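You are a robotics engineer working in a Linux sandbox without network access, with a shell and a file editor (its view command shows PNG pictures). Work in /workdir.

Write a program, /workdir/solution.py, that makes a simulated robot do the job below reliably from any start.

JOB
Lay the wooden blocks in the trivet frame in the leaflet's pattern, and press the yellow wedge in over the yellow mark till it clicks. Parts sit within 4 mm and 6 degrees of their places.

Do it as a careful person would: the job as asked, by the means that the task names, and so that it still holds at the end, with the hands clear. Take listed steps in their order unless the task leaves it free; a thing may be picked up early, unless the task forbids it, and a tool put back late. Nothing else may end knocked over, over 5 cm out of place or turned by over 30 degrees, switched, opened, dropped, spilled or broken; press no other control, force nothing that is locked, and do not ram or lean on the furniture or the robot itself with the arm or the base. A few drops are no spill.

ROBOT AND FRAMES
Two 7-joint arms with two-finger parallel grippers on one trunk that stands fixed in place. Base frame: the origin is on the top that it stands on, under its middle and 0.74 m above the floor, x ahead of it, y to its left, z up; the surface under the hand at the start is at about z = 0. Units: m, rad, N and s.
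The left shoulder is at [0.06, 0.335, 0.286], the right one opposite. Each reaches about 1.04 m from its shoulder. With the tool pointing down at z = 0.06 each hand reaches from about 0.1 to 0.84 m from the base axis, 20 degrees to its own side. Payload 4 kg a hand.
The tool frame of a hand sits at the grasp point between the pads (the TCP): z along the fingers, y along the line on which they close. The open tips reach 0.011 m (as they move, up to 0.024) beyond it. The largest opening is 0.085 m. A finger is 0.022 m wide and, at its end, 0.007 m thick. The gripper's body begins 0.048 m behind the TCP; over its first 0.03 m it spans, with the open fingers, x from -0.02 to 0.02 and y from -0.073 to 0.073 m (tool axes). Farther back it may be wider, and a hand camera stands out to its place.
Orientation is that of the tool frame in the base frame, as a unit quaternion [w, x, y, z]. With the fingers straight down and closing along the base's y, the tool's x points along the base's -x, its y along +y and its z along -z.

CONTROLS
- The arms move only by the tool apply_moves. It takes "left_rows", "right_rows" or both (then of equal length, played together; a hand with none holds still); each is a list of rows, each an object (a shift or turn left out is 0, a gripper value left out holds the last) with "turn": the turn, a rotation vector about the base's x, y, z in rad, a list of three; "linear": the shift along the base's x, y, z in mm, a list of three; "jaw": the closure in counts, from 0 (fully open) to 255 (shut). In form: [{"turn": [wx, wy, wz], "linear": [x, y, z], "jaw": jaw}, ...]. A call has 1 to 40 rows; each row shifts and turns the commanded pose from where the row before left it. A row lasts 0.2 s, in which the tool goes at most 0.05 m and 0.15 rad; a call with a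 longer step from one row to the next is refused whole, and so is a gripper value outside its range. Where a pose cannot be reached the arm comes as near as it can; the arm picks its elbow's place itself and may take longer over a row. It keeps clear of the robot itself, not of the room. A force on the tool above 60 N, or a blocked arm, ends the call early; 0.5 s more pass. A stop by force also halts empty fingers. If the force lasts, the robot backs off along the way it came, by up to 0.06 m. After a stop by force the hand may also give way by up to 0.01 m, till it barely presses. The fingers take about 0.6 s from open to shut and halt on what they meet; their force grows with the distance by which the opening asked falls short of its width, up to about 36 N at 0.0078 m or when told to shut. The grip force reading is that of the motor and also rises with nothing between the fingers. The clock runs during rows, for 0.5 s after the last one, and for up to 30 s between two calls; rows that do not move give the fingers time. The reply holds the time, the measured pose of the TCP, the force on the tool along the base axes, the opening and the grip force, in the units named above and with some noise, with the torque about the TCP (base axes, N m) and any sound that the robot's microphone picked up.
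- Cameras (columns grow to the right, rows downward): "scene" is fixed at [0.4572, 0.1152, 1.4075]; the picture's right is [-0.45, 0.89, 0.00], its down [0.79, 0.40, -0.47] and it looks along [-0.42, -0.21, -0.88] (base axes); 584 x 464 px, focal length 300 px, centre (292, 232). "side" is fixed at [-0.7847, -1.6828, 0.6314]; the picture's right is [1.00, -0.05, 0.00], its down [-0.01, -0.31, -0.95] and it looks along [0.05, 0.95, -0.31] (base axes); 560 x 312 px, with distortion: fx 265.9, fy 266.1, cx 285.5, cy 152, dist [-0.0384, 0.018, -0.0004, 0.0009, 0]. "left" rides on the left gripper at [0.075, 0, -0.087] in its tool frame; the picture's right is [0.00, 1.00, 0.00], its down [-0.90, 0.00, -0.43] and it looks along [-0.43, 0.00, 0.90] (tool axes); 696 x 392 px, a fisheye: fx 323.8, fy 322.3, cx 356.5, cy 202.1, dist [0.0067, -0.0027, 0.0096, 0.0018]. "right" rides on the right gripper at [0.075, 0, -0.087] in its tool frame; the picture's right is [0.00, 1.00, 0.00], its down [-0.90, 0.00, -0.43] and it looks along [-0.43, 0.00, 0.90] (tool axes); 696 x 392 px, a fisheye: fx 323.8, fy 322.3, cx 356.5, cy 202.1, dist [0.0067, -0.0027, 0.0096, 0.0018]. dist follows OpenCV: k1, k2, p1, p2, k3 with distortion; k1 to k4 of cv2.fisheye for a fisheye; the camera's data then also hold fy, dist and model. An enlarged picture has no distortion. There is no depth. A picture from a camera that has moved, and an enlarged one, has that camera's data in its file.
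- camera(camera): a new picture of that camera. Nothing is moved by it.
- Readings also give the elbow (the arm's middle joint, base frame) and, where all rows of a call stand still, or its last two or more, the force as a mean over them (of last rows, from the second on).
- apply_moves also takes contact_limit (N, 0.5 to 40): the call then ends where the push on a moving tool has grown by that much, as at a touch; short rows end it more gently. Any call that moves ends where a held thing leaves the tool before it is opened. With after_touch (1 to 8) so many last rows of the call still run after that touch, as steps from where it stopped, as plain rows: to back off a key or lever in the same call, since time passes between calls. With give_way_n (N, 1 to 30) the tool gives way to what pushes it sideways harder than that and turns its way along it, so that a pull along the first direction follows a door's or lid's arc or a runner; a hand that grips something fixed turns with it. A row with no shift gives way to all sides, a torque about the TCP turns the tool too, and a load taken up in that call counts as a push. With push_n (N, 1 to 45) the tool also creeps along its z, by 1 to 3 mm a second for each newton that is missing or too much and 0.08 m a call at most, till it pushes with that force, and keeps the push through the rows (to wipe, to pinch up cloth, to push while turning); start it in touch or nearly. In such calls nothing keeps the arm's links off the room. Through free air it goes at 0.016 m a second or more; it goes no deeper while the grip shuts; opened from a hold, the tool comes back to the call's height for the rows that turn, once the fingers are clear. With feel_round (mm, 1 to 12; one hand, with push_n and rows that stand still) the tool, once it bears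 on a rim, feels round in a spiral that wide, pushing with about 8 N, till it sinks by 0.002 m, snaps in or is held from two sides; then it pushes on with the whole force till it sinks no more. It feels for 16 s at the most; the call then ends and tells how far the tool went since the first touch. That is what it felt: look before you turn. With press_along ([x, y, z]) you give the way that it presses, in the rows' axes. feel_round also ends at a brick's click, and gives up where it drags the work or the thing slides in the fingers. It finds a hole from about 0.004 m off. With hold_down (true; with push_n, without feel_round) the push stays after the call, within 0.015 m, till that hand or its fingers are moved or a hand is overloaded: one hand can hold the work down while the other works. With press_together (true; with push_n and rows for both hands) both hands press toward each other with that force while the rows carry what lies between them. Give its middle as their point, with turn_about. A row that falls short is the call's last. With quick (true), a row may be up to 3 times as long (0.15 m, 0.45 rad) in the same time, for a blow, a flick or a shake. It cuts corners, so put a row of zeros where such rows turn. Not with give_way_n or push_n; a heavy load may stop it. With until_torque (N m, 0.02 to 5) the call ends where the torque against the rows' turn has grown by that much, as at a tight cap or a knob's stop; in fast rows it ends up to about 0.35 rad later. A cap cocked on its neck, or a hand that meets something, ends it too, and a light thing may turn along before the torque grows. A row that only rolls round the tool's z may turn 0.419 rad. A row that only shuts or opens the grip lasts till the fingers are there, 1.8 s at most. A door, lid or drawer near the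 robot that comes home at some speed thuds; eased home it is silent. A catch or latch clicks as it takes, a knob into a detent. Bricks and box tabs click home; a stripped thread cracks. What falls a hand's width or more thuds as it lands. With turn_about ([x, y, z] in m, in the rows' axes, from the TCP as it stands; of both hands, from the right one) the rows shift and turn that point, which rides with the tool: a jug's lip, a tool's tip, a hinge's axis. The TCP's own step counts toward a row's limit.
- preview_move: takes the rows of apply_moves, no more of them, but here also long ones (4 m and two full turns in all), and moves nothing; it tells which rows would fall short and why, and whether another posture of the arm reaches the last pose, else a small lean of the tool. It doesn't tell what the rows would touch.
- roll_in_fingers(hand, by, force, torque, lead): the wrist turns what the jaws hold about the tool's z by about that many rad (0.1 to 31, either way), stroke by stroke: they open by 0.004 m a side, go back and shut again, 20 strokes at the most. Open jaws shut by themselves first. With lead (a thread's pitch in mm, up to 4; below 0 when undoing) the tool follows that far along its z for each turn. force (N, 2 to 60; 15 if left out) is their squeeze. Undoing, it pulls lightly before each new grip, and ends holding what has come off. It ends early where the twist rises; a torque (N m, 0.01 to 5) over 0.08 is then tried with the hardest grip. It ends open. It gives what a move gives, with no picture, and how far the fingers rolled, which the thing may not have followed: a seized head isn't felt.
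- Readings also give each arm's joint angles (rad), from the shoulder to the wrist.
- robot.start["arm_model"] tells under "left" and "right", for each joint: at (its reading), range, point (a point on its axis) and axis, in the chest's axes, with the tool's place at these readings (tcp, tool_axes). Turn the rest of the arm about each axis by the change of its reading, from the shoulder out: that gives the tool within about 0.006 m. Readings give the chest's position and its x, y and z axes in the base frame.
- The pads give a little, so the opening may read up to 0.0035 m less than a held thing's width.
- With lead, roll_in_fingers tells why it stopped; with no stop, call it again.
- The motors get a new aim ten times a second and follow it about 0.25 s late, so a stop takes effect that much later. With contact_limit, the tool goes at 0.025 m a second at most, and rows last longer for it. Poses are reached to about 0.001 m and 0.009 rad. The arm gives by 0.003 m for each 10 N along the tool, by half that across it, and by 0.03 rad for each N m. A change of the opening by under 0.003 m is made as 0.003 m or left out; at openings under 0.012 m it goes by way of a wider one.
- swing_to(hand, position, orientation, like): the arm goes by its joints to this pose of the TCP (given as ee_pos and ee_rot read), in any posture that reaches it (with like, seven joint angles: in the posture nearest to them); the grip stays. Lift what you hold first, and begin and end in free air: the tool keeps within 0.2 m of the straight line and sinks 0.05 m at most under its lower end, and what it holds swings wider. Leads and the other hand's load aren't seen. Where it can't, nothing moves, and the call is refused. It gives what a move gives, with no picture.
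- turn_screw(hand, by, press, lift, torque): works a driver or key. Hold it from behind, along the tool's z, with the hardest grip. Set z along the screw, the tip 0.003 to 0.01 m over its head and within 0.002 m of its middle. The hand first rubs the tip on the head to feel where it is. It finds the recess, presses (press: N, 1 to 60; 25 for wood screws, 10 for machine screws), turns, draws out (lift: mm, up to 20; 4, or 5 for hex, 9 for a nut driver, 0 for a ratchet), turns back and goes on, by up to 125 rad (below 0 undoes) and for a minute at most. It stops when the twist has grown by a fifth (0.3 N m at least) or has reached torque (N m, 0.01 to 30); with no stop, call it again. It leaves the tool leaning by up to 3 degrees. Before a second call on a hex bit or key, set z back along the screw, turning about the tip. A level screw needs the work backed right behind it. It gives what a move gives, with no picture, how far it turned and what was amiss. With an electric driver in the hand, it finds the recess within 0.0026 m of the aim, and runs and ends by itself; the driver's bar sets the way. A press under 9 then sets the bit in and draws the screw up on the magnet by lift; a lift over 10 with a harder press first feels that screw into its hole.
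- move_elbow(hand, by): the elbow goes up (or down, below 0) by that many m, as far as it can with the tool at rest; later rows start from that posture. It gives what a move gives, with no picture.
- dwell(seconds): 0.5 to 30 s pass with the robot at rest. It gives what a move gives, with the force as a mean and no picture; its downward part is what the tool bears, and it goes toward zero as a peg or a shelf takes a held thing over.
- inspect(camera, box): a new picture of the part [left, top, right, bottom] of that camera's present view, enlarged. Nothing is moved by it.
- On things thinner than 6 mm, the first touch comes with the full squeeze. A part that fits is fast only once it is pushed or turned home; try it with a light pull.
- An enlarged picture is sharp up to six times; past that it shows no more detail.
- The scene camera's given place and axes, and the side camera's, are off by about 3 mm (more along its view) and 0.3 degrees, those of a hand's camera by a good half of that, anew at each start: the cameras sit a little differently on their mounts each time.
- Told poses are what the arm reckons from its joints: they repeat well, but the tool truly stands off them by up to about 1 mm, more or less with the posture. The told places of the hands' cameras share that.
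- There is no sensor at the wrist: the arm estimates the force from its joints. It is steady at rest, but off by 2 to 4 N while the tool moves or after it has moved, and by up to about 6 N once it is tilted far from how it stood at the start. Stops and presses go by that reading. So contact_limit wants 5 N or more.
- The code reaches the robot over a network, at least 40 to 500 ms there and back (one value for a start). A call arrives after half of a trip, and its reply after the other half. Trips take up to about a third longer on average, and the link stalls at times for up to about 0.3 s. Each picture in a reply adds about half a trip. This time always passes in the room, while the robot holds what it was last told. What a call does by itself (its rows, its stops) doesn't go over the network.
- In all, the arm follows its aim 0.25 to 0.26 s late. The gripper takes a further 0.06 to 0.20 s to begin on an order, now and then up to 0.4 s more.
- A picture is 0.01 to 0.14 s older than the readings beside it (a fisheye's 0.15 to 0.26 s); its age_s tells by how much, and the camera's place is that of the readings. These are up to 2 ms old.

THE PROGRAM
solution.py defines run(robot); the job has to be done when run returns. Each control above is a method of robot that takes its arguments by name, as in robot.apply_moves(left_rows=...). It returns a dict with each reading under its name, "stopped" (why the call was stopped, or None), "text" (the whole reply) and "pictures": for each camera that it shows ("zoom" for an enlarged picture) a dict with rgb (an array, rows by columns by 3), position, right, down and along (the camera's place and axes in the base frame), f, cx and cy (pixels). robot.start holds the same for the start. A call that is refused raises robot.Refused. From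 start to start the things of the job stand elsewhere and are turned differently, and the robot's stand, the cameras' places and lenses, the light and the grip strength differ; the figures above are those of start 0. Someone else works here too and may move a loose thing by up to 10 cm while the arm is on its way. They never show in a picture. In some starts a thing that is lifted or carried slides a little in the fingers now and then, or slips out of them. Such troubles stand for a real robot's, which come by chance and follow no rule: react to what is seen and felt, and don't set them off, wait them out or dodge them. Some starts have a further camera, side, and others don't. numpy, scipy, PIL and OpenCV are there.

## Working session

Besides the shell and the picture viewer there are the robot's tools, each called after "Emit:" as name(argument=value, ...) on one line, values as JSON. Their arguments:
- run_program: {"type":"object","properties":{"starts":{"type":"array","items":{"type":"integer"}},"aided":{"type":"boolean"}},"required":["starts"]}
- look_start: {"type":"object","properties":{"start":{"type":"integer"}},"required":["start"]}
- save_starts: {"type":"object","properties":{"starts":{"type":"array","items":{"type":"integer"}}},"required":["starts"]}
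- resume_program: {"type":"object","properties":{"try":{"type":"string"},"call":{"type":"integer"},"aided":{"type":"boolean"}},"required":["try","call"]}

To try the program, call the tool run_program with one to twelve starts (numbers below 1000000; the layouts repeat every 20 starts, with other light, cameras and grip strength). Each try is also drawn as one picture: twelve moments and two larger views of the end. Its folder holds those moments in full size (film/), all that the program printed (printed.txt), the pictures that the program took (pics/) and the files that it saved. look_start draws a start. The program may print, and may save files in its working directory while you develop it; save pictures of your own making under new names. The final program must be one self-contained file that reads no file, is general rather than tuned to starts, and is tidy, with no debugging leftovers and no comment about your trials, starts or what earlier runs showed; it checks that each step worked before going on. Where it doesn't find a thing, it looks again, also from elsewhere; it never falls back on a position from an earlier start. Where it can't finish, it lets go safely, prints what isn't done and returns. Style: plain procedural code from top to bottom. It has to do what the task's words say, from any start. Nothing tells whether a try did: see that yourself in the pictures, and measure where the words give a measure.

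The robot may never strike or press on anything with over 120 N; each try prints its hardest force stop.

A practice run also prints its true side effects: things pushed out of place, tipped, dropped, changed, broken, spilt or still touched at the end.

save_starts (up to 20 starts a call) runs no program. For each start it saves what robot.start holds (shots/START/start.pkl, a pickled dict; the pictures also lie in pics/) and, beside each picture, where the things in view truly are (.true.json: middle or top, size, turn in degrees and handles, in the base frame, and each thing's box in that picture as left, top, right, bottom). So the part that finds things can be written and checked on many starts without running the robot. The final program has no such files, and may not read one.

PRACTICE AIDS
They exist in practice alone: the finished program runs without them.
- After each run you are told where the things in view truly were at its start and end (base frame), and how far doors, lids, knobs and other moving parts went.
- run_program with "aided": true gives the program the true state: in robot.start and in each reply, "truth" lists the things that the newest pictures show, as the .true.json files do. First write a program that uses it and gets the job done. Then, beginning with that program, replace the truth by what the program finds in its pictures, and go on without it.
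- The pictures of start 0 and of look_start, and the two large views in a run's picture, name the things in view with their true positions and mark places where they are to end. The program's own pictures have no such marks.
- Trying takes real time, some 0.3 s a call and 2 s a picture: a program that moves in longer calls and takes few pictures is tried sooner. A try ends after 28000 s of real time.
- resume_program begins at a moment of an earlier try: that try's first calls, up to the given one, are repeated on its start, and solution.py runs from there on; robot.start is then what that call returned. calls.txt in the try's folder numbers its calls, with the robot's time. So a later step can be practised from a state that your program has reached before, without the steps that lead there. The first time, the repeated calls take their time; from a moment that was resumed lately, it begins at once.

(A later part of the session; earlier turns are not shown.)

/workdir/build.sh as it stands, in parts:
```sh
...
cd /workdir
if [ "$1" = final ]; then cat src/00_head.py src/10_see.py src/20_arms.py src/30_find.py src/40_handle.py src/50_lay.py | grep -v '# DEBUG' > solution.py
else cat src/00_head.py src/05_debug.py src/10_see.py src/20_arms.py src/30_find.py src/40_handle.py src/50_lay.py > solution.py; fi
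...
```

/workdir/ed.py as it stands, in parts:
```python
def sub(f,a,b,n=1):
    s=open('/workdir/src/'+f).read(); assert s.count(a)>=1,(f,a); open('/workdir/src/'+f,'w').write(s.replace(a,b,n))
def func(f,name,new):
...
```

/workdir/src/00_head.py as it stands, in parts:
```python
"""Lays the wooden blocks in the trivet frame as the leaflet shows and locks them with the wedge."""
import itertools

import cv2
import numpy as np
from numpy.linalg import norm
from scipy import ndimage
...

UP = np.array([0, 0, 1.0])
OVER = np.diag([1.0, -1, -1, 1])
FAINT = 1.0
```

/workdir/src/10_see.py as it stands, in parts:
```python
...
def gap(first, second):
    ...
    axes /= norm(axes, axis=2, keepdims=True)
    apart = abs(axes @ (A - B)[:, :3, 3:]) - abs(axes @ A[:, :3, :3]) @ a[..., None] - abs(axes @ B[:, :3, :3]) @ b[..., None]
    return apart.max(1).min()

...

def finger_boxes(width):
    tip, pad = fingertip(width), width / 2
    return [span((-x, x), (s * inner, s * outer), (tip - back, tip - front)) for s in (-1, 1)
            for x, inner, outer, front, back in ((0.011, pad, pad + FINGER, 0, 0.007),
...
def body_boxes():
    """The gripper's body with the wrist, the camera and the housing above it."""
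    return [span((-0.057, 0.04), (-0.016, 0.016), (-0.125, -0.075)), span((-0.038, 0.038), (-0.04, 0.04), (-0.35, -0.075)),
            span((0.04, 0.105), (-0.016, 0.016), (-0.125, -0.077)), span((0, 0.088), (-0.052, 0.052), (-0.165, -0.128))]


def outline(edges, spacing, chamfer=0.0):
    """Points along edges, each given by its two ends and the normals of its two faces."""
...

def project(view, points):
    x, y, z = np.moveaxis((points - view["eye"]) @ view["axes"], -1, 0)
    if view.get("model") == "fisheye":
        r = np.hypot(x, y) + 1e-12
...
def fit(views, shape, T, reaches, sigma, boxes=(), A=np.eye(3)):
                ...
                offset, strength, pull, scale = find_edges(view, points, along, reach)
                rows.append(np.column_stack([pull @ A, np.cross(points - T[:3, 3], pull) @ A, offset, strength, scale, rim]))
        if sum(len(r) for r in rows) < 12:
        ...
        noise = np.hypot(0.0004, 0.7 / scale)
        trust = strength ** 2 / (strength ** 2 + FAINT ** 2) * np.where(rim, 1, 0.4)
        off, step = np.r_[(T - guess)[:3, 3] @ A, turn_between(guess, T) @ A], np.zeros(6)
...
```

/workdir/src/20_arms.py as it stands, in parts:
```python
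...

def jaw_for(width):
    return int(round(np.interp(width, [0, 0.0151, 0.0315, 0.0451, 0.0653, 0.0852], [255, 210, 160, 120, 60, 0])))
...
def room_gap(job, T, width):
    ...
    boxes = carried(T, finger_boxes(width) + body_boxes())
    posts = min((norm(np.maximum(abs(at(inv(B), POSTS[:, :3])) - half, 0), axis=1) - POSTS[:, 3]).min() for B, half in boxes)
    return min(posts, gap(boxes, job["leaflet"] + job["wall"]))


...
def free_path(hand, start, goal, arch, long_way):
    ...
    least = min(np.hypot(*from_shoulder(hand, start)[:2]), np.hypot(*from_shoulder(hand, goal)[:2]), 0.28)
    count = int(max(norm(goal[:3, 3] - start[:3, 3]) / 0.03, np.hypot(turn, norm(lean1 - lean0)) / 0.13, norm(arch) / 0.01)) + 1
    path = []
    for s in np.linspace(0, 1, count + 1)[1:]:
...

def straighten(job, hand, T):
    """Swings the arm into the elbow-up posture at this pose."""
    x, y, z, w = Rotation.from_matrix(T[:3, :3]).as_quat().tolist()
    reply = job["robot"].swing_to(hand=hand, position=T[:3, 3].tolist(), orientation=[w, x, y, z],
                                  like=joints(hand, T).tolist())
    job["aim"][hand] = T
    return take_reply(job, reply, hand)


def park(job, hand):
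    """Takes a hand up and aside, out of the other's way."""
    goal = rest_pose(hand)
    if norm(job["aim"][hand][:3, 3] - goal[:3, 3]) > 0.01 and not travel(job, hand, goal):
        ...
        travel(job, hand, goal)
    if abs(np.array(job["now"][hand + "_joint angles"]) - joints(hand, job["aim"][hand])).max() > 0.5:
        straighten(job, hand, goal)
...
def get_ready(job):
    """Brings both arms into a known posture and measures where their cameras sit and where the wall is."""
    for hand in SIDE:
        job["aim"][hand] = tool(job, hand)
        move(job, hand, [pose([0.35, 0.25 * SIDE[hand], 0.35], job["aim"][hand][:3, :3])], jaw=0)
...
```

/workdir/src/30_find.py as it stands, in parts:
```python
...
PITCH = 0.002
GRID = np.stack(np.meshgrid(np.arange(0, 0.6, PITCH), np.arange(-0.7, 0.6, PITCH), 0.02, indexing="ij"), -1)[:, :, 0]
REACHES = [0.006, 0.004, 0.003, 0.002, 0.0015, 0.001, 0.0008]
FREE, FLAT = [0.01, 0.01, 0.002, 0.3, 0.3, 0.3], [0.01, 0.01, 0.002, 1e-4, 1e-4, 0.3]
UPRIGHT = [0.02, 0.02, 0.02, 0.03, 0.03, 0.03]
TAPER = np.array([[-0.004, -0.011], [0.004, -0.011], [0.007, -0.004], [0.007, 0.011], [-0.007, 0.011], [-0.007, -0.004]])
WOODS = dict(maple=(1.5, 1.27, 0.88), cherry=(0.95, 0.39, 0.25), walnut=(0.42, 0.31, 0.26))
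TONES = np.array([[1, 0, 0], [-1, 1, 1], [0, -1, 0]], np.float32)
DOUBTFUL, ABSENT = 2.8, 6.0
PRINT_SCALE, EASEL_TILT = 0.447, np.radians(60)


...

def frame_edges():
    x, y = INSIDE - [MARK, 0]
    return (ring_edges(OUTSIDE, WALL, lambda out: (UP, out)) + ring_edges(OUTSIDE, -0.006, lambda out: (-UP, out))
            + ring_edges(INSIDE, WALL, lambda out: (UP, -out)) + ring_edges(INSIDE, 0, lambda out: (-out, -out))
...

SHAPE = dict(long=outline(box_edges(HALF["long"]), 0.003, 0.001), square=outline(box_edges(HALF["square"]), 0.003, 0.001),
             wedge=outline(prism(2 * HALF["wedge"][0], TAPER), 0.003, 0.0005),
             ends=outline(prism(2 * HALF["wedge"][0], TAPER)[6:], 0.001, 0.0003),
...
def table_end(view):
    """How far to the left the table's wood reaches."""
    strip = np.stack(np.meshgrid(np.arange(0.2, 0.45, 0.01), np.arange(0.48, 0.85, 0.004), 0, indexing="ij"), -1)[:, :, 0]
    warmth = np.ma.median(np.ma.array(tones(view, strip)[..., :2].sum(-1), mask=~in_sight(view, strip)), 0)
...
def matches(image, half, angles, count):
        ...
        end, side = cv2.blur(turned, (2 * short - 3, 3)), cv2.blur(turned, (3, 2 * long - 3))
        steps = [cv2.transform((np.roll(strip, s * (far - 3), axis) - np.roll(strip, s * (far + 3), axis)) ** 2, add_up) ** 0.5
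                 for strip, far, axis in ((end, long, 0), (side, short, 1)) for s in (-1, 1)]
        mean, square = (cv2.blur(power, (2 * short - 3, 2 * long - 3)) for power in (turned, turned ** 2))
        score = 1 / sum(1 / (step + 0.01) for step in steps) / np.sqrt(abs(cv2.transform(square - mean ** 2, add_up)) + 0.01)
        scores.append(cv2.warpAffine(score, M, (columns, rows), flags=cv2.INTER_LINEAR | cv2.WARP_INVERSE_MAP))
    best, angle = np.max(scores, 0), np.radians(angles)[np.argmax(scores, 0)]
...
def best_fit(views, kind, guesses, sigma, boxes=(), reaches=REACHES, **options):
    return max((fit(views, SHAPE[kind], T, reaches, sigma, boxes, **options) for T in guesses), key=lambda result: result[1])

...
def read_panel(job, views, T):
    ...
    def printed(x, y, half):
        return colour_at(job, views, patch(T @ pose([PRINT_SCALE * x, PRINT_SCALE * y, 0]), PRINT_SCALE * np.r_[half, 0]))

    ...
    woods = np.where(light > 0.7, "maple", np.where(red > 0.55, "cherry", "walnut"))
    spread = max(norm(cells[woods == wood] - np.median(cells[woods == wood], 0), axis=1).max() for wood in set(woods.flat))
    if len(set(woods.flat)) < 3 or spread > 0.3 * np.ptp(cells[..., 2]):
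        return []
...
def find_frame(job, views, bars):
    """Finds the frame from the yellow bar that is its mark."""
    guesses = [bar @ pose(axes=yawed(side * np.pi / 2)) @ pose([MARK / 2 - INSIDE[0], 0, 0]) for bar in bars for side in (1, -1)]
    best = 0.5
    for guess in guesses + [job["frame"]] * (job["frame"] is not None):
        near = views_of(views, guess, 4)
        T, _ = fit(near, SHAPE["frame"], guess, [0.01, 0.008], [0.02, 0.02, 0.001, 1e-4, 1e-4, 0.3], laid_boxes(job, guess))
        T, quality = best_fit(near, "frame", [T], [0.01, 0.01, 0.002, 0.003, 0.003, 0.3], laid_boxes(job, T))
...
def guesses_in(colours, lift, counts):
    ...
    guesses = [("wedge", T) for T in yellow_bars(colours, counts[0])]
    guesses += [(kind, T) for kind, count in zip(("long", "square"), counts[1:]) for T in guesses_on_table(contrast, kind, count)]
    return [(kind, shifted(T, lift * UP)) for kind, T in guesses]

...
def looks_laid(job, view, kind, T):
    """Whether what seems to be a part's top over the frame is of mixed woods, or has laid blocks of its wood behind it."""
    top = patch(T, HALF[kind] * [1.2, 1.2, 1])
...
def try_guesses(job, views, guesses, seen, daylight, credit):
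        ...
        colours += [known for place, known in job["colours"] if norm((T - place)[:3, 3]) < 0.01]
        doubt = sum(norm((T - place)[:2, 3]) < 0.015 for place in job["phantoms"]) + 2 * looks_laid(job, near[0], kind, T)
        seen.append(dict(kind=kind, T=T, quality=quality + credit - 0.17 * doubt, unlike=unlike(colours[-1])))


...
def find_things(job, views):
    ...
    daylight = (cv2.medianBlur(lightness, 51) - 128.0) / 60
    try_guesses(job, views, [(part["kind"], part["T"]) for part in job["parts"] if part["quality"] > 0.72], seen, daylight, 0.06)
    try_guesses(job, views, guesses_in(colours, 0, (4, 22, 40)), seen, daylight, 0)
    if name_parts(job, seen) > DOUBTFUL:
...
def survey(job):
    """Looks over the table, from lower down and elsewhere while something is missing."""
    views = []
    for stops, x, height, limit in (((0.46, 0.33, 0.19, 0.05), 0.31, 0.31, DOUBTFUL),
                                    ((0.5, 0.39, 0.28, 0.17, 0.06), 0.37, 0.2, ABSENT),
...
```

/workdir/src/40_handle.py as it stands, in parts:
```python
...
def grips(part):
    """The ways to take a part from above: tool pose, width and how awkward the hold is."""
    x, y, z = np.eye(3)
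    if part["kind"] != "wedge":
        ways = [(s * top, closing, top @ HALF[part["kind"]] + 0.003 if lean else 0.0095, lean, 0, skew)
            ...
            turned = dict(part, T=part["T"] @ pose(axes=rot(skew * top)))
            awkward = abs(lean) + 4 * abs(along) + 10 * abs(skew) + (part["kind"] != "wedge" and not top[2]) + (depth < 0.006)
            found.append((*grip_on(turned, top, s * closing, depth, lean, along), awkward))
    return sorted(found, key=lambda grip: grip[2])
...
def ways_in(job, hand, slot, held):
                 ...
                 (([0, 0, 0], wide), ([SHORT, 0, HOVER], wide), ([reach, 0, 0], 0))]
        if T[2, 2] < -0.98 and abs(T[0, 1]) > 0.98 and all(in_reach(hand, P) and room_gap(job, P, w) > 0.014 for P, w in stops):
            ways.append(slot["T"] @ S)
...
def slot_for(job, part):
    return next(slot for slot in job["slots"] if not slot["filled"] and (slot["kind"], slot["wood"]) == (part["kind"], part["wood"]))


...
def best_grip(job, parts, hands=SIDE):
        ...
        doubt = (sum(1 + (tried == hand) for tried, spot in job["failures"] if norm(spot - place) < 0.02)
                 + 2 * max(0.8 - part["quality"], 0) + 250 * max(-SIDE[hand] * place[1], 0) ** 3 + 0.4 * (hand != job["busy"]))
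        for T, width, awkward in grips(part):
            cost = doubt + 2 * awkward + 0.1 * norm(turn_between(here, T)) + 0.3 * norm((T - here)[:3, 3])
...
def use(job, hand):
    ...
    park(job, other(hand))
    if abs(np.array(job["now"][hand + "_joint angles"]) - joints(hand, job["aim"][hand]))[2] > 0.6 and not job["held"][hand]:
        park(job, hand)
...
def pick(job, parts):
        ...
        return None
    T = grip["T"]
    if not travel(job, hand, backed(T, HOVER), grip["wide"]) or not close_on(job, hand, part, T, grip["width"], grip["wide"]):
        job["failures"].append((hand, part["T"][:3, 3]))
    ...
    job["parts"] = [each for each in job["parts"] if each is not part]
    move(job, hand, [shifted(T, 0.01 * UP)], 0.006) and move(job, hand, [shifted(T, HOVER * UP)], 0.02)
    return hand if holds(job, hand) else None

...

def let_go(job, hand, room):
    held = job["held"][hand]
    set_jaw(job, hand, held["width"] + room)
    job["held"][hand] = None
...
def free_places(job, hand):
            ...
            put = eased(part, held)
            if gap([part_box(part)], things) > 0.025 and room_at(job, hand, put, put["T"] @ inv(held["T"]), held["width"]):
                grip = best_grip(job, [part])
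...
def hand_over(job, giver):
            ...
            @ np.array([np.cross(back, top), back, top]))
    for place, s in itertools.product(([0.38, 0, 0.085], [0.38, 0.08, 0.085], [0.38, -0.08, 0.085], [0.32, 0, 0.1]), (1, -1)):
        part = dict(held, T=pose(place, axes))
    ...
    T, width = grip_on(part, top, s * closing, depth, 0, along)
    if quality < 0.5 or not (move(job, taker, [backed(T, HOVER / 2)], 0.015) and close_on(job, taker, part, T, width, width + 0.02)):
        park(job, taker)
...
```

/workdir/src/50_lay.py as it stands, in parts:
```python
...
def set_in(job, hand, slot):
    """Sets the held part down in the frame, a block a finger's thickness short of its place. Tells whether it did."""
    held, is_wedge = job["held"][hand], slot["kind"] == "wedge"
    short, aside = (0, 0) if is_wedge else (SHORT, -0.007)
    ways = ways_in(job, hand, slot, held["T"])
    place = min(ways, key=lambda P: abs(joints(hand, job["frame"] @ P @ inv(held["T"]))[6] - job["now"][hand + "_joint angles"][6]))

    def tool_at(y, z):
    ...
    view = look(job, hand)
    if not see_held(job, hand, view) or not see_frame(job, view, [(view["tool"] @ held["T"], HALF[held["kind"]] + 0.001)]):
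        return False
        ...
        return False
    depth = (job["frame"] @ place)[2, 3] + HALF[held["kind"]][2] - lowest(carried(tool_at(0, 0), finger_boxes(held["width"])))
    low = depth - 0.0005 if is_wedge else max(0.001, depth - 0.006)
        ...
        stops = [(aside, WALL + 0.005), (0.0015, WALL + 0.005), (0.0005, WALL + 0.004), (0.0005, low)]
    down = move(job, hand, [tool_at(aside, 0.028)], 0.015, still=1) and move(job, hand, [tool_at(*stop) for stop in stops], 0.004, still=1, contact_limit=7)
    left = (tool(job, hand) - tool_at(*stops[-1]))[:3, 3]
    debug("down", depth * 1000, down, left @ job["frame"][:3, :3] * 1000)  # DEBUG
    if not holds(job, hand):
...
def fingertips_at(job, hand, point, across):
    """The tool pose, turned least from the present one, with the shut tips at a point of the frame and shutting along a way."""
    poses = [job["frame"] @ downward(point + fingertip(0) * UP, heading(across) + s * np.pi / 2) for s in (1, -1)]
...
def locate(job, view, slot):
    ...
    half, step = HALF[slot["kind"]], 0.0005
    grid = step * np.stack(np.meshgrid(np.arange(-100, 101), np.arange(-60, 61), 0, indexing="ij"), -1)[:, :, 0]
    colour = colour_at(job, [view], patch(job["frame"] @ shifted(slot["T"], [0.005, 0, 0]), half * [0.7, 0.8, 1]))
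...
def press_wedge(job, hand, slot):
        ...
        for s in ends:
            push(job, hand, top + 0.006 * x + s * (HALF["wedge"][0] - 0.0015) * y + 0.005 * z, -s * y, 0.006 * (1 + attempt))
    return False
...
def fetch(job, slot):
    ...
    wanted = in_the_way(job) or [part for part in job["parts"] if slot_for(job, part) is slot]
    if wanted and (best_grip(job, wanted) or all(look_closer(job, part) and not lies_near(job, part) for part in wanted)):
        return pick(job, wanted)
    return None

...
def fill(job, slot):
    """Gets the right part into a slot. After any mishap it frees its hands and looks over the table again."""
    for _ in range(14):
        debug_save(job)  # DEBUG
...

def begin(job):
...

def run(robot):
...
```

```bash
cd /workdir; cat > tidy1.py <<'EOF'
from ed import sub, func
f='00_head.py'
sub(f,'''"""Lays the wooden blocks in the trivet frame as the leaflet shows and locks them with the wedge."""''',
'''"""Lays the wooden blocks in the trivet frame as the leaflet shows and locks them with the wedge.

The hand cameras read the pattern off the leaflet and find the frame and the parts by fitting their edges. Each block
is set down a finger's thickness short of its place, pushed home and looked at. The wedge is turned taper down, set
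over the mark and pressed till it clicks. Poses are 4 x 4 matrices; a box is a pose and a half size.
"""''')
sub(f,'''UP = np.array([0, 0, 1.0])
OVER = np.diag([1.0, -1, -1, 1])
FAINT = 1.0
''','''UP = np.array([0, 0, 1.0])
OVER = np.diag([1.0, -1, -1, 1])
''')

f='10_see.py'
sub(f,'''    apart = abs(axes @ (A - B)[:, :3, 3:]) - abs(axes @ A[:, :3, :3]) @ a[..., None] - abs(axes @ B[:, :3, :3]) @ b[..., None]
    return apart.max(1).min()''','''    extent = abs(axes @ A[:, :3, :3]) @ a[..., None] + abs(axes @ B[:, :3, :3]) @ b[..., None]
    return (abs(axes @ (A - B)[:, :3, 3:]) - extent).max(1).min()''')
sub(f,'''def finger_boxes(width):
''','''def finger_boxes(width):
    """The tips, pads and links of both fingers, in the tool frame."""
''')
sub(f,'''    return [span((-0.057, 0.04), (-0.016, 0.016), (-0.125, -0.075)), span((-0.038, 0.038), (-0.04, 0.04), (-0.35, -0.075)),
            span((0.04, 0.105), (-0.016, 0.016), (-0.125, -0.077)), span((0, 0.088), (-0.052, 0.052), (-0.165, -0.128))]''',
'''    return [span((-0.057, 0.04), (-0.016, 0.016), (-0.125, -0.075)),
            span((-0.038, 0.038), (-0.04, 0.04), (-0.35, -0.075)),
            span((0.04, 0.105), (-0.016, 0.016), (-0.125, -0.077)),
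            span((0, 0.088), (-0.052, 0.052), (-0.165, -0.128))]''')
sub(f,'''                rows.append(np.column_stack([pull @ A, np.cross(points - T[:3, 3], pull) @ A, offset, strength, scale, rim]))''',
'''                lever = np.cross(points - T[:3, 3], pull)
                rows.append(np.column_stack([pull @ A, lever @ A, offset, strength, scale, rim]))''')
sub(f,"(strength ** 2 + FAINT ** 2)","(strength ** 2 + 1)")
sub(f,'''def project(view, points):
''','''def project(view, points):
    """The pixels at which a view shows these points."""
''')
sub(f,'''def outline(edges, spacing, chamfer=0.0):''','''def level_grid(xs, ys, z):
    return np.stack(np.meshgrid(xs, ys, z, indexing="ij"), -1)[:, :, 0]


def outline(edges, spacing, chamfer=0.0):''')

f='20_arms.py'
sub(f,'''    posts = min((norm(np.maximum(abs(at(inv(B), POSTS[:, :3])) - half, 0), axis=1) - POSTS[:, 3]).min() for B, half in boxes)
''','''    posts = min((norm(np.maximum(abs(at(inv(B), POSTS[:, :3])) - half, 0), axis=1) - POSTS[:, 3]).min()
                for B, half in boxes)
''')
sub(f,'''    count = int(max(norm(goal[:3, 3] - start[:3, 3]) / 0.03, np.hypot(turn, norm(lean1 - lean0)) / 0.13, norm(arch) / 0.01)) + 1
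''','''    length, angle = norm(goal[:3, 3] - start[:3, 3]), np.hypot(turn, norm(lean1 - lean0))
    count = int(max(length / 0.03, angle / 0.13, norm(arch) / 0.01)) + 1
''')
func(f,'straighten','''
def straighten(job, hand, T):
    """Swings the arm into the elbow-up posture at this pose. Tells whether it got there."""
    x, y, z, w = Rotation.from_matrix(T[:3, :3]).as_quat().tolist()
    try:
        reply = job["robot"].swing_to(hand=hand, position=T[:3, 3].tolist(), orientation=[w, x, y, z],
                                      like=joints(hand, T).tolist())
    except job["robot"].Refused:
        return False
    job["aim"][hand] = T
    return take_reply(job, reply, hand)
''')
sub(f,'''def jaw_for(width):''','''def joint_angles(job, hand):
    return np.array(job["now"][hand + "_joint angles"])


def jaw_for(width):''')
sub(f,'''abs(np.array(job["now"][hand + "_joint angles"]) - joints(hand, job["aim"][hand])).max()''','''abs(joint_angles(job, hand) - joints(hand, job["aim"][hand])).max()''')
sub(f,'''where the wall is."""
''','''where the wall is."""
    if debug_resume(job): DBG["resumed"] = True; return  # DEBUG
''')

f='30_find.py'
sub(f,'''GRID = np.stack(np.meshgrid(np.arange(0, 0.6, PITCH), np.arange(-0.7, 0.6, PITCH), 0.02, indexing="ij"), -1)[:, :, 0]
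REACHES = [0.006, 0.004, 0.003, 0.002, 0.0015, 0.001, 0.0008]
FREE, FLAT = [0.01, 0.01, 0.002, 0.3, 0.3, 0.3], [0.01, 0.01, 0.002, 1e-4, 1e-4, 0.3]
UPRIGHT = [0.02, 0.02, 0.02, 0.03, 0.03, 0.03]
TAPER = np.array([[-0.004, -0.011], [0.004, -0.011], [0.007, -0.004], [0.007, 0.011], [-0.007, 0.011], [-0.007, -0.004]])
WOODS = dict(maple=(1.5, 1.27, 0.88), cherry=(0.95, 0.39, 0.25), walnut=(0.42, 0.31, 0.26))
TONES = np.array([[1, 0, 0], [-1, 1, 1], [0, -1, 0]], np.float32)
DOUBTFUL, ABSENT = 2.8, 6.0
PRINT_SCALE, EASEL_TILT = 0.447, np.radians(60)
''','''GRID = level_grid(np.arange(0, 0.6, PITCH), np.arange(-0.7, 0.6, PITCH), 0.02)

# How far a fit looks for an edge, round by round, and how far it may shift and turn its guess.
REACHES = [0.006, 0.004, 0.003, 0.002, 0.0015, 0.001, 0.0008]
FREE, FLAT = [0.01, 0.01, 0.002, 0.3, 0.3, 0.3], [0.01, 0.01, 0.002, 1e-4, 1e-4, 0.3]
UPRIGHT = [0.02, 0.02, 0.02, 0.03, 0.03, 0.03]

# The wedge's section, the woods' colours against the grey board, and the leaflet's drawing.
TAPER = 0.001 * np.array([[-4, -11], [4, -11], [7, -4], [7, 11], [-7, 11], [-7, -4]])
WOODS = dict(maple=(1.5, 1.27, 0.88), cherry=(0.95, 0.39, 0.25), walnut=(0.42, 0.31, 0.26))
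TONES = np.array([[1, 0, 0], [-1, 1, 1], [0, -1, 0]], np.float32)
PRINT_SCALE, EASEL_TILT = 0.447, np.radians(60)

# The misfits from which a part is worth another look, and counts as not found.
DOUBTFUL, ABSENT = 2.8, 6.0
''')
sub(f,'''def frame_edges():
''','''def frame_edges():
    """The edges of the frame's walls and of its yellow mark."""
''')
sub(f,'''0.003, 0.001), square=outline''','''0.003, 0.001),
             square=outline''')
sub(f,'''np.stack(np.meshgrid(np.arange(0.2, 0.45, 0.01), np.arange(0.48, 0.85, 0.004), 0, indexing="ij"), -1)[:, :, 0]''','''level_grid(np.arange(0.2, 0.45, 0.01), np.arange(0.48, 0.85, 0.004), 0)''')
sub(f,'''        steps = [cv2.transform((np.roll(strip, s * (far - 3), axis) - np.roll(strip, s * (far + 3), axis)) ** 2, add_up) ** 0.5
                 for strip''','''        steps = [np.roll(strip, s * (far - 3), axis) - np.roll(strip, s * (far + 3), axis)
                 for strip''')
sub(f,'''        score = 1 / sum(1 / (step + 0.01) for step in steps) / np.sqrt(abs(cv2.transform(square - mean ** 2, add_up)) + 0.01)
''','''        contrast = 1 / sum(1 / (cv2.transform(step ** 2, add_up) ** 0.5 + 0.01) for step in steps)
        score = contrast / np.sqrt(abs(cv2.transform(square - mean ** 2, add_up)) + 0.01)
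''')
sub(f,'''    return max((fit(views, SHAPE[kind], T, reaches, sigma, boxes, **options) for T in guesses), key=lambda result: result[1])''',
'''    fits = [fit(views, SHAPE[kind], T, reaches, sigma, boxes, **options) for T in guesses]
    return max(fits, key=lambda result: result[1])''')
sub(f,'''colour_at(job, views, patch(T @ pose([PRINT_SCALE * x, PRINT_SCALE * y, 0]), PRINT_SCALE * np.r_[half, 0]))''','''colour_at(job, views, patch(T @ pose(PRINT_SCALE * np.r_[x, y, 0]), PRINT_SCALE * np.r_[half, 0]))''')
sub(f,'''    spread = max(norm(cells[woods == wood] - np.median(cells[woods == wood], 0), axis=1).max() for wood in set(woods.flat))
    if len(set(woods.flat)) < 3 or''','''    groups = [cells[woods == wood] for wood in set(woods.flat)]
    spread = max(norm(group - np.median(group, 0), axis=1).max() for group in groups)
    if len(groups) < 3 or''')
sub(f,'''@ pose([MARK / 2 - INSIDE[0], 0, 0]) for bar in bars for side in (1, -1)]''','''@ pose([MARK / 2 - INSIDE[0], 0, 0])
               for bar in bars for side in (1, -1)]''')
sub(f,'''        near = views_of(views, guess, 4)
        T, _ = fit(near, SHAPE["frame"], guess, [0.01, 0.008], [0.02, 0.02, 0.001, 1e-4, 1e-4, 0.3], laid_boxes(job, guess))''',
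'''        near, laid = views_of(views, guess, 4), laid_boxes(job, guess)
        T, _ = fit(near, SHAPE["frame"], guess, [0.01, 0.008], [0.02, 0.02, 0.001, 1e-4, 1e-4, 0.3], laid)''')
sub(f,'''zip(("long", "square"), counts[1:]) for T in guesses_on_table(contrast, kind, count)]''','''zip(("long", "square"), counts[1:])
                for T in guesses_on_table(contrast, kind, count)]''')
sub(f,'''"""Whether what seems to be a part's top over the frame is of mixed woods, or has laid blocks of its wood behind it."""''','''"""Whether a seeming top over the frame is of mixed woods, or has laid blocks of its own wood behind it."""''')
sub(f,'''        doubt = sum(norm((T - place)[:2, 3]) < 0.015 for place in job["phantoms"]) + 2 * looks_laid(job, near[0], kind, T)
''','''        doubt = sum(norm((T - place)[:2, 3]) < 0.015 for place in job["phantoms"])
        doubt += 2 * looks_laid(job, near[0], kind, T)
''')
sub(f,'''    try_guesses(job, views, [(part["kind"], part["T"]) for part in job["parts"] if part["quality"] > 0.72], seen, daylight, 0.06)
''','''    known = [(part["kind"], part["T"]) for part in job["parts"] if part["quality"] > 0.72]
    try_guesses(job, views, known, seen, daylight, 0.06)
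''')
sub(f,'''while something is missing."""
''','''while something is missing."""
    if DBG.pop("resumed", False): return  # DEBUG
''')

f='40_handle.py'
sub(f,'''            awkward = abs(lean) + 4 * abs(along) + 10 * abs(skew) + (part["kind"] != "wedge" and not top[2]) + (depth < 0.006)
''','''            on_its_side = part["kind"] != "wedge" and not top[2]
            awkward = abs(lean) + 4 * abs(along) + 10 * abs(skew) + on_its_side + (depth < 0.006)
''')
sub(f,'''        if T[2, 2] < -0.98 and abs(T[0, 1]) > 0.98 and all(in_reach''','''        square_on = T[2, 2] < -0.98 and abs(T[0, 1]) > 0.98
        if square_on and all(in_reach''')
sub(f,'''    return next(slot for slot in job["slots"] if not slot["filled"] and (slot["kind"], slot["wood"]) == (part["kind"], part["wood"]))''',
'''    return next(slot for slot in job["slots"]
                if not slot["filled"] and (slot["kind"], slot["wood"]) == (part["kind"], part["wood"]))''')
sub(f,'''                 + 2 * max(0.8 - part["quality"], 0) + 250 * max(-SIDE[hand] * place[1], 0) ** 3 + 0.4 * (hand != job["busy"]))''',
'''                 + 2 * max(0.8 - part["quality"], 0) + 250 * max(-SIDE[hand] * place[1], 0) ** 3
                 + 0.4 * (hand != job["busy"]))''')
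sub(f,'''abs(np.array(job["now"][hand + "_joint angles"]) - joints(hand, job["aim"][hand]))[2]''','''abs(joint_angles(job, hand) - joints(hand, job["aim"][hand]))[2]''')
sub(f,'''    T = grip["T"]
    if not travel(job, hand, backed(T, HOVER), grip["wide"]) or not close_on(job, hand, part, T, grip["width"], grip["wide"]):''',
'''    T, width, wide = grip["T"], grip["width"], grip["wide"]
    if not (travel(job, hand, backed(T, HOVER), wide) and close_on(job, hand, part, T, width, wide)):''')
sub(f,'''    move(job, hand, [shifted(T, 0.01 * UP)], 0.006) and move(job, hand, [shifted(T, HOVER * UP)], 0.02)
''','''    if move(job, hand, [shifted(T, 0.01 * UP)], 0.006):
        move(job, hand, [shifted(T, HOVER * UP)], 0.02)
''')
sub(f,'''def let_go(job, hand, room):
''','''def let_go(job, hand, room):
    """Opens the fingers by this much. Returns the part as it then lies."""
''')
sub(f,'''            if gap([part_box(part)], things) > 0.025 and room_at(job, hand, put, put["T"] @ inv(held["T"]), held["width"]):''',
'''            T = put["T"] @ inv(held["T"])
            if gap([part_box(part)], things) > 0.025 and room_at(job, hand, put, T, held["width"]):''')
sub(f,'''    x, y, z = np.eye(3)
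    lying =''','''    _, y, z = np.eye(3)
    lying =''')
sub(f,'''    for place, s in itertools.product(([0.38, 0, 0.085], [0.38, 0.08, 0.085], [0.38, -0.08, 0.085], [0.32, 0, 0.1]), (1, -1)):''',
'''    places = [0.38, 0, 0.085], [0.38, 0.08, 0.085], [0.38, -0.08, 0.085], [0.32, 0, 0.1]
    for place, s in itertools.product(places, (1, -1)):''')
sub(f,'''    if quality < 0.5 or not (move(job, taker, [backed(T, HOVER / 2)], 0.015) and close_on(job, taker, part, T, width, width + 0.02)):''',
'''    if not (quality >= 0.5 and move(job, taker, [backed(T, HOVER / 2)], 0.015)
            and close_on(job, taker, part, T, width, width + 0.02)):''')

f='50_lay.py'
sub(f,'''    ways = ways_in(job, hand, slot, held["T"])
    place = min(ways, key=lambda P: abs(joints(hand, job["frame"] @ P @ inv(held["T"]))[6] - job["now"][hand + "_joint angles"][6]))
''','''    ways, roll = ways_in(job, hand, slot, held["T"]), joint_angles(job, hand)[6]
    place = min(ways, key=lambda P: abs(joints(hand, job["frame"] @ P @ inv(held["T"]))[6] - roll))
''')
sub(f,'''    held, is_wedge = job["held"][hand], slot["kind"] == "wedge"
''','''    held, half, is_wedge = job["held"][hand], HALF[slot["kind"]], slot["kind"] == "wedge"
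''')
sub(f,'''    if not see_held(job, hand, view) or not see_frame(job, view, [(view["tool"] @ held["T"], HALF[held["kind"]] + 0.001)]):''',
'''    if not (see_held(job, hand, view) and see_frame(job, view, [(view["tool"] @ held["T"], half + 0.001)])):''')
sub(f,'''(job["frame"] @ place)[2, 3] + HALF[held["kind"]][2] - lowest''','''(job["frame"] @ place)[2, 3] + half[2] - lowest''')
sub(f,'''    down = move(job, hand, [tool_at(aside, 0.028)], 0.015, still=1) and move(job, hand, [tool_at(*stop) for stop in stops], 0.004, still=1, contact_limit=7)
''','''    if move(job, hand, [tool_at(aside, 0.028)], 0.015, still=1):
        move(job, hand, [tool_at(*stop) for stop in stops], 0.004, still=1, contact_limit=7)
''')
sub(f,'''debug("down", depth * 1000, down, left''','''debug("down", depth * 1000, not job["now"]["stopped"], left''')
sub(f,'''"""The tool pose, turned least from the present one, with the shut tips at a point of the frame and shutting along a way."""''','''"""The nearest tool pose that has the shut tips at a point of the frame and shuts along a direction in it."""''')
sub(f,'''np.stack(np.meshgrid(np.arange(-100, 101), np.arange(-60, 61), 0, indexing="ij"), -1)[:, :, 0]''','''level_grid(np.arange(-100, 101), np.arange(-60, 61), 0)''')
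sub(f,'''            push(job, hand, top + 0.006 * x + s * (HALF["wedge"][0] - 0.0015) * y + 0.005 * z, -s * y, 0.006 * (1 + attempt))''',
'''            end = top + 0.006 * x + s * (HALF["wedge"][0] - 0.0015) * y + 0.005 * z
            push(job, hand, end, -s * y, 0.006 * (1 + attempt))''')
sub(f,'''    if wanted and (best_grip(job, wanted) or all(look_closer(job, part) and not lies_near(job, part) for part in wanted)):
        return pick(job, wanted)
''','''    if not wanted:
        return None
    if best_grip(job, wanted) or all(look_closer(job, part) and not lies_near(job, part) for part in wanted):
        return pick(job, wanted)
''')
sub(f,'''looks over the table again."""
''','''looks over the table again."""
    if slot["filled"]: return  # DEBUG
''')
s=open('/workdir/src/'+f).read()
s=s[:s.index('def begin(job):')]+'''def run(robot):
    """Does the job, or says what is left of it, and ends with both hands empty and clear."""
    job = dict(robot=robot, now=robot.start, lens=robot.start["pictures"], aim={}, busy=None, held=dict.fromkeys(SIDE),
               offset={hand: np.zeros(3) for hand in SIDE}, grey={}, slots=[], parts=[], frame=None, level=[],
               leaflet=[], wall=[], failures=[], phantoms=[], colours=[])
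    debug_start(job)  # DEBUG
    try:
        get_ready(job)
        survey(job)
        for slot in job["slots"]:
            fill(job, slot)
    except (RuntimeError, ValueError, robot.Refused) as trouble:
        import traceback; traceback.print_exc()  # DEBUG
        left = [f"{slot['wood']} {slot['kind']}" for slot in job["slots"] if not slot["filled"]]
        print(f"Not finished: {trouble}. Still to be laid: {', '.join(left) or 'everything'}.")
        job["aim"] = {hand: tool(job, hand) for hand in SIDE}
    for hand in SIDE:
        set_down(job, hand)
        park(job, hand)
    debug_end(job)  # DEBUG
'''
open('/workdir/src/'+f,'w').write(s)
EOF
python tidy1.py && ./build.sh final && python lint.py; grep -n -i "debug\|DBG\|start [0-9]" solution.py; sed -n 28,42p solution.py
```

```text
1546 solution.py
lines 1547 over 120 0 longest 120
undefined set()

# The kit, as half sizes. The frame's pose is the middle of its floor, with x toward the yellow mark.
HALF = dict(long=np.array([0.02975, 0.01475, 0.011]), square=np.array([0.01475, 0.01475, 0.011]),
            wedge=np.array([0.0595, 0.007, 0.011]))
OUTSIDE, INSIDE = np.array([0.1075, 0.0705]), np.array([0.0975, 0.0605])
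BOARD, WALL, MARK, CELL = 0.01, 0.008, 0.0145, 0.03
ROWS, COLUMNS = 4, 6

UP = np.array([0, 0, 1.0])
OVER = np.diag([1.0, -1, -1, 1])


# ---------------------------------------------------------------- geometry

def unit(v):
```

```bash
cd /workdir; ./build.sh; grep -n "^DROP" solution.py
```

```text
1630 solution.py
82:DROP = 0.0
```

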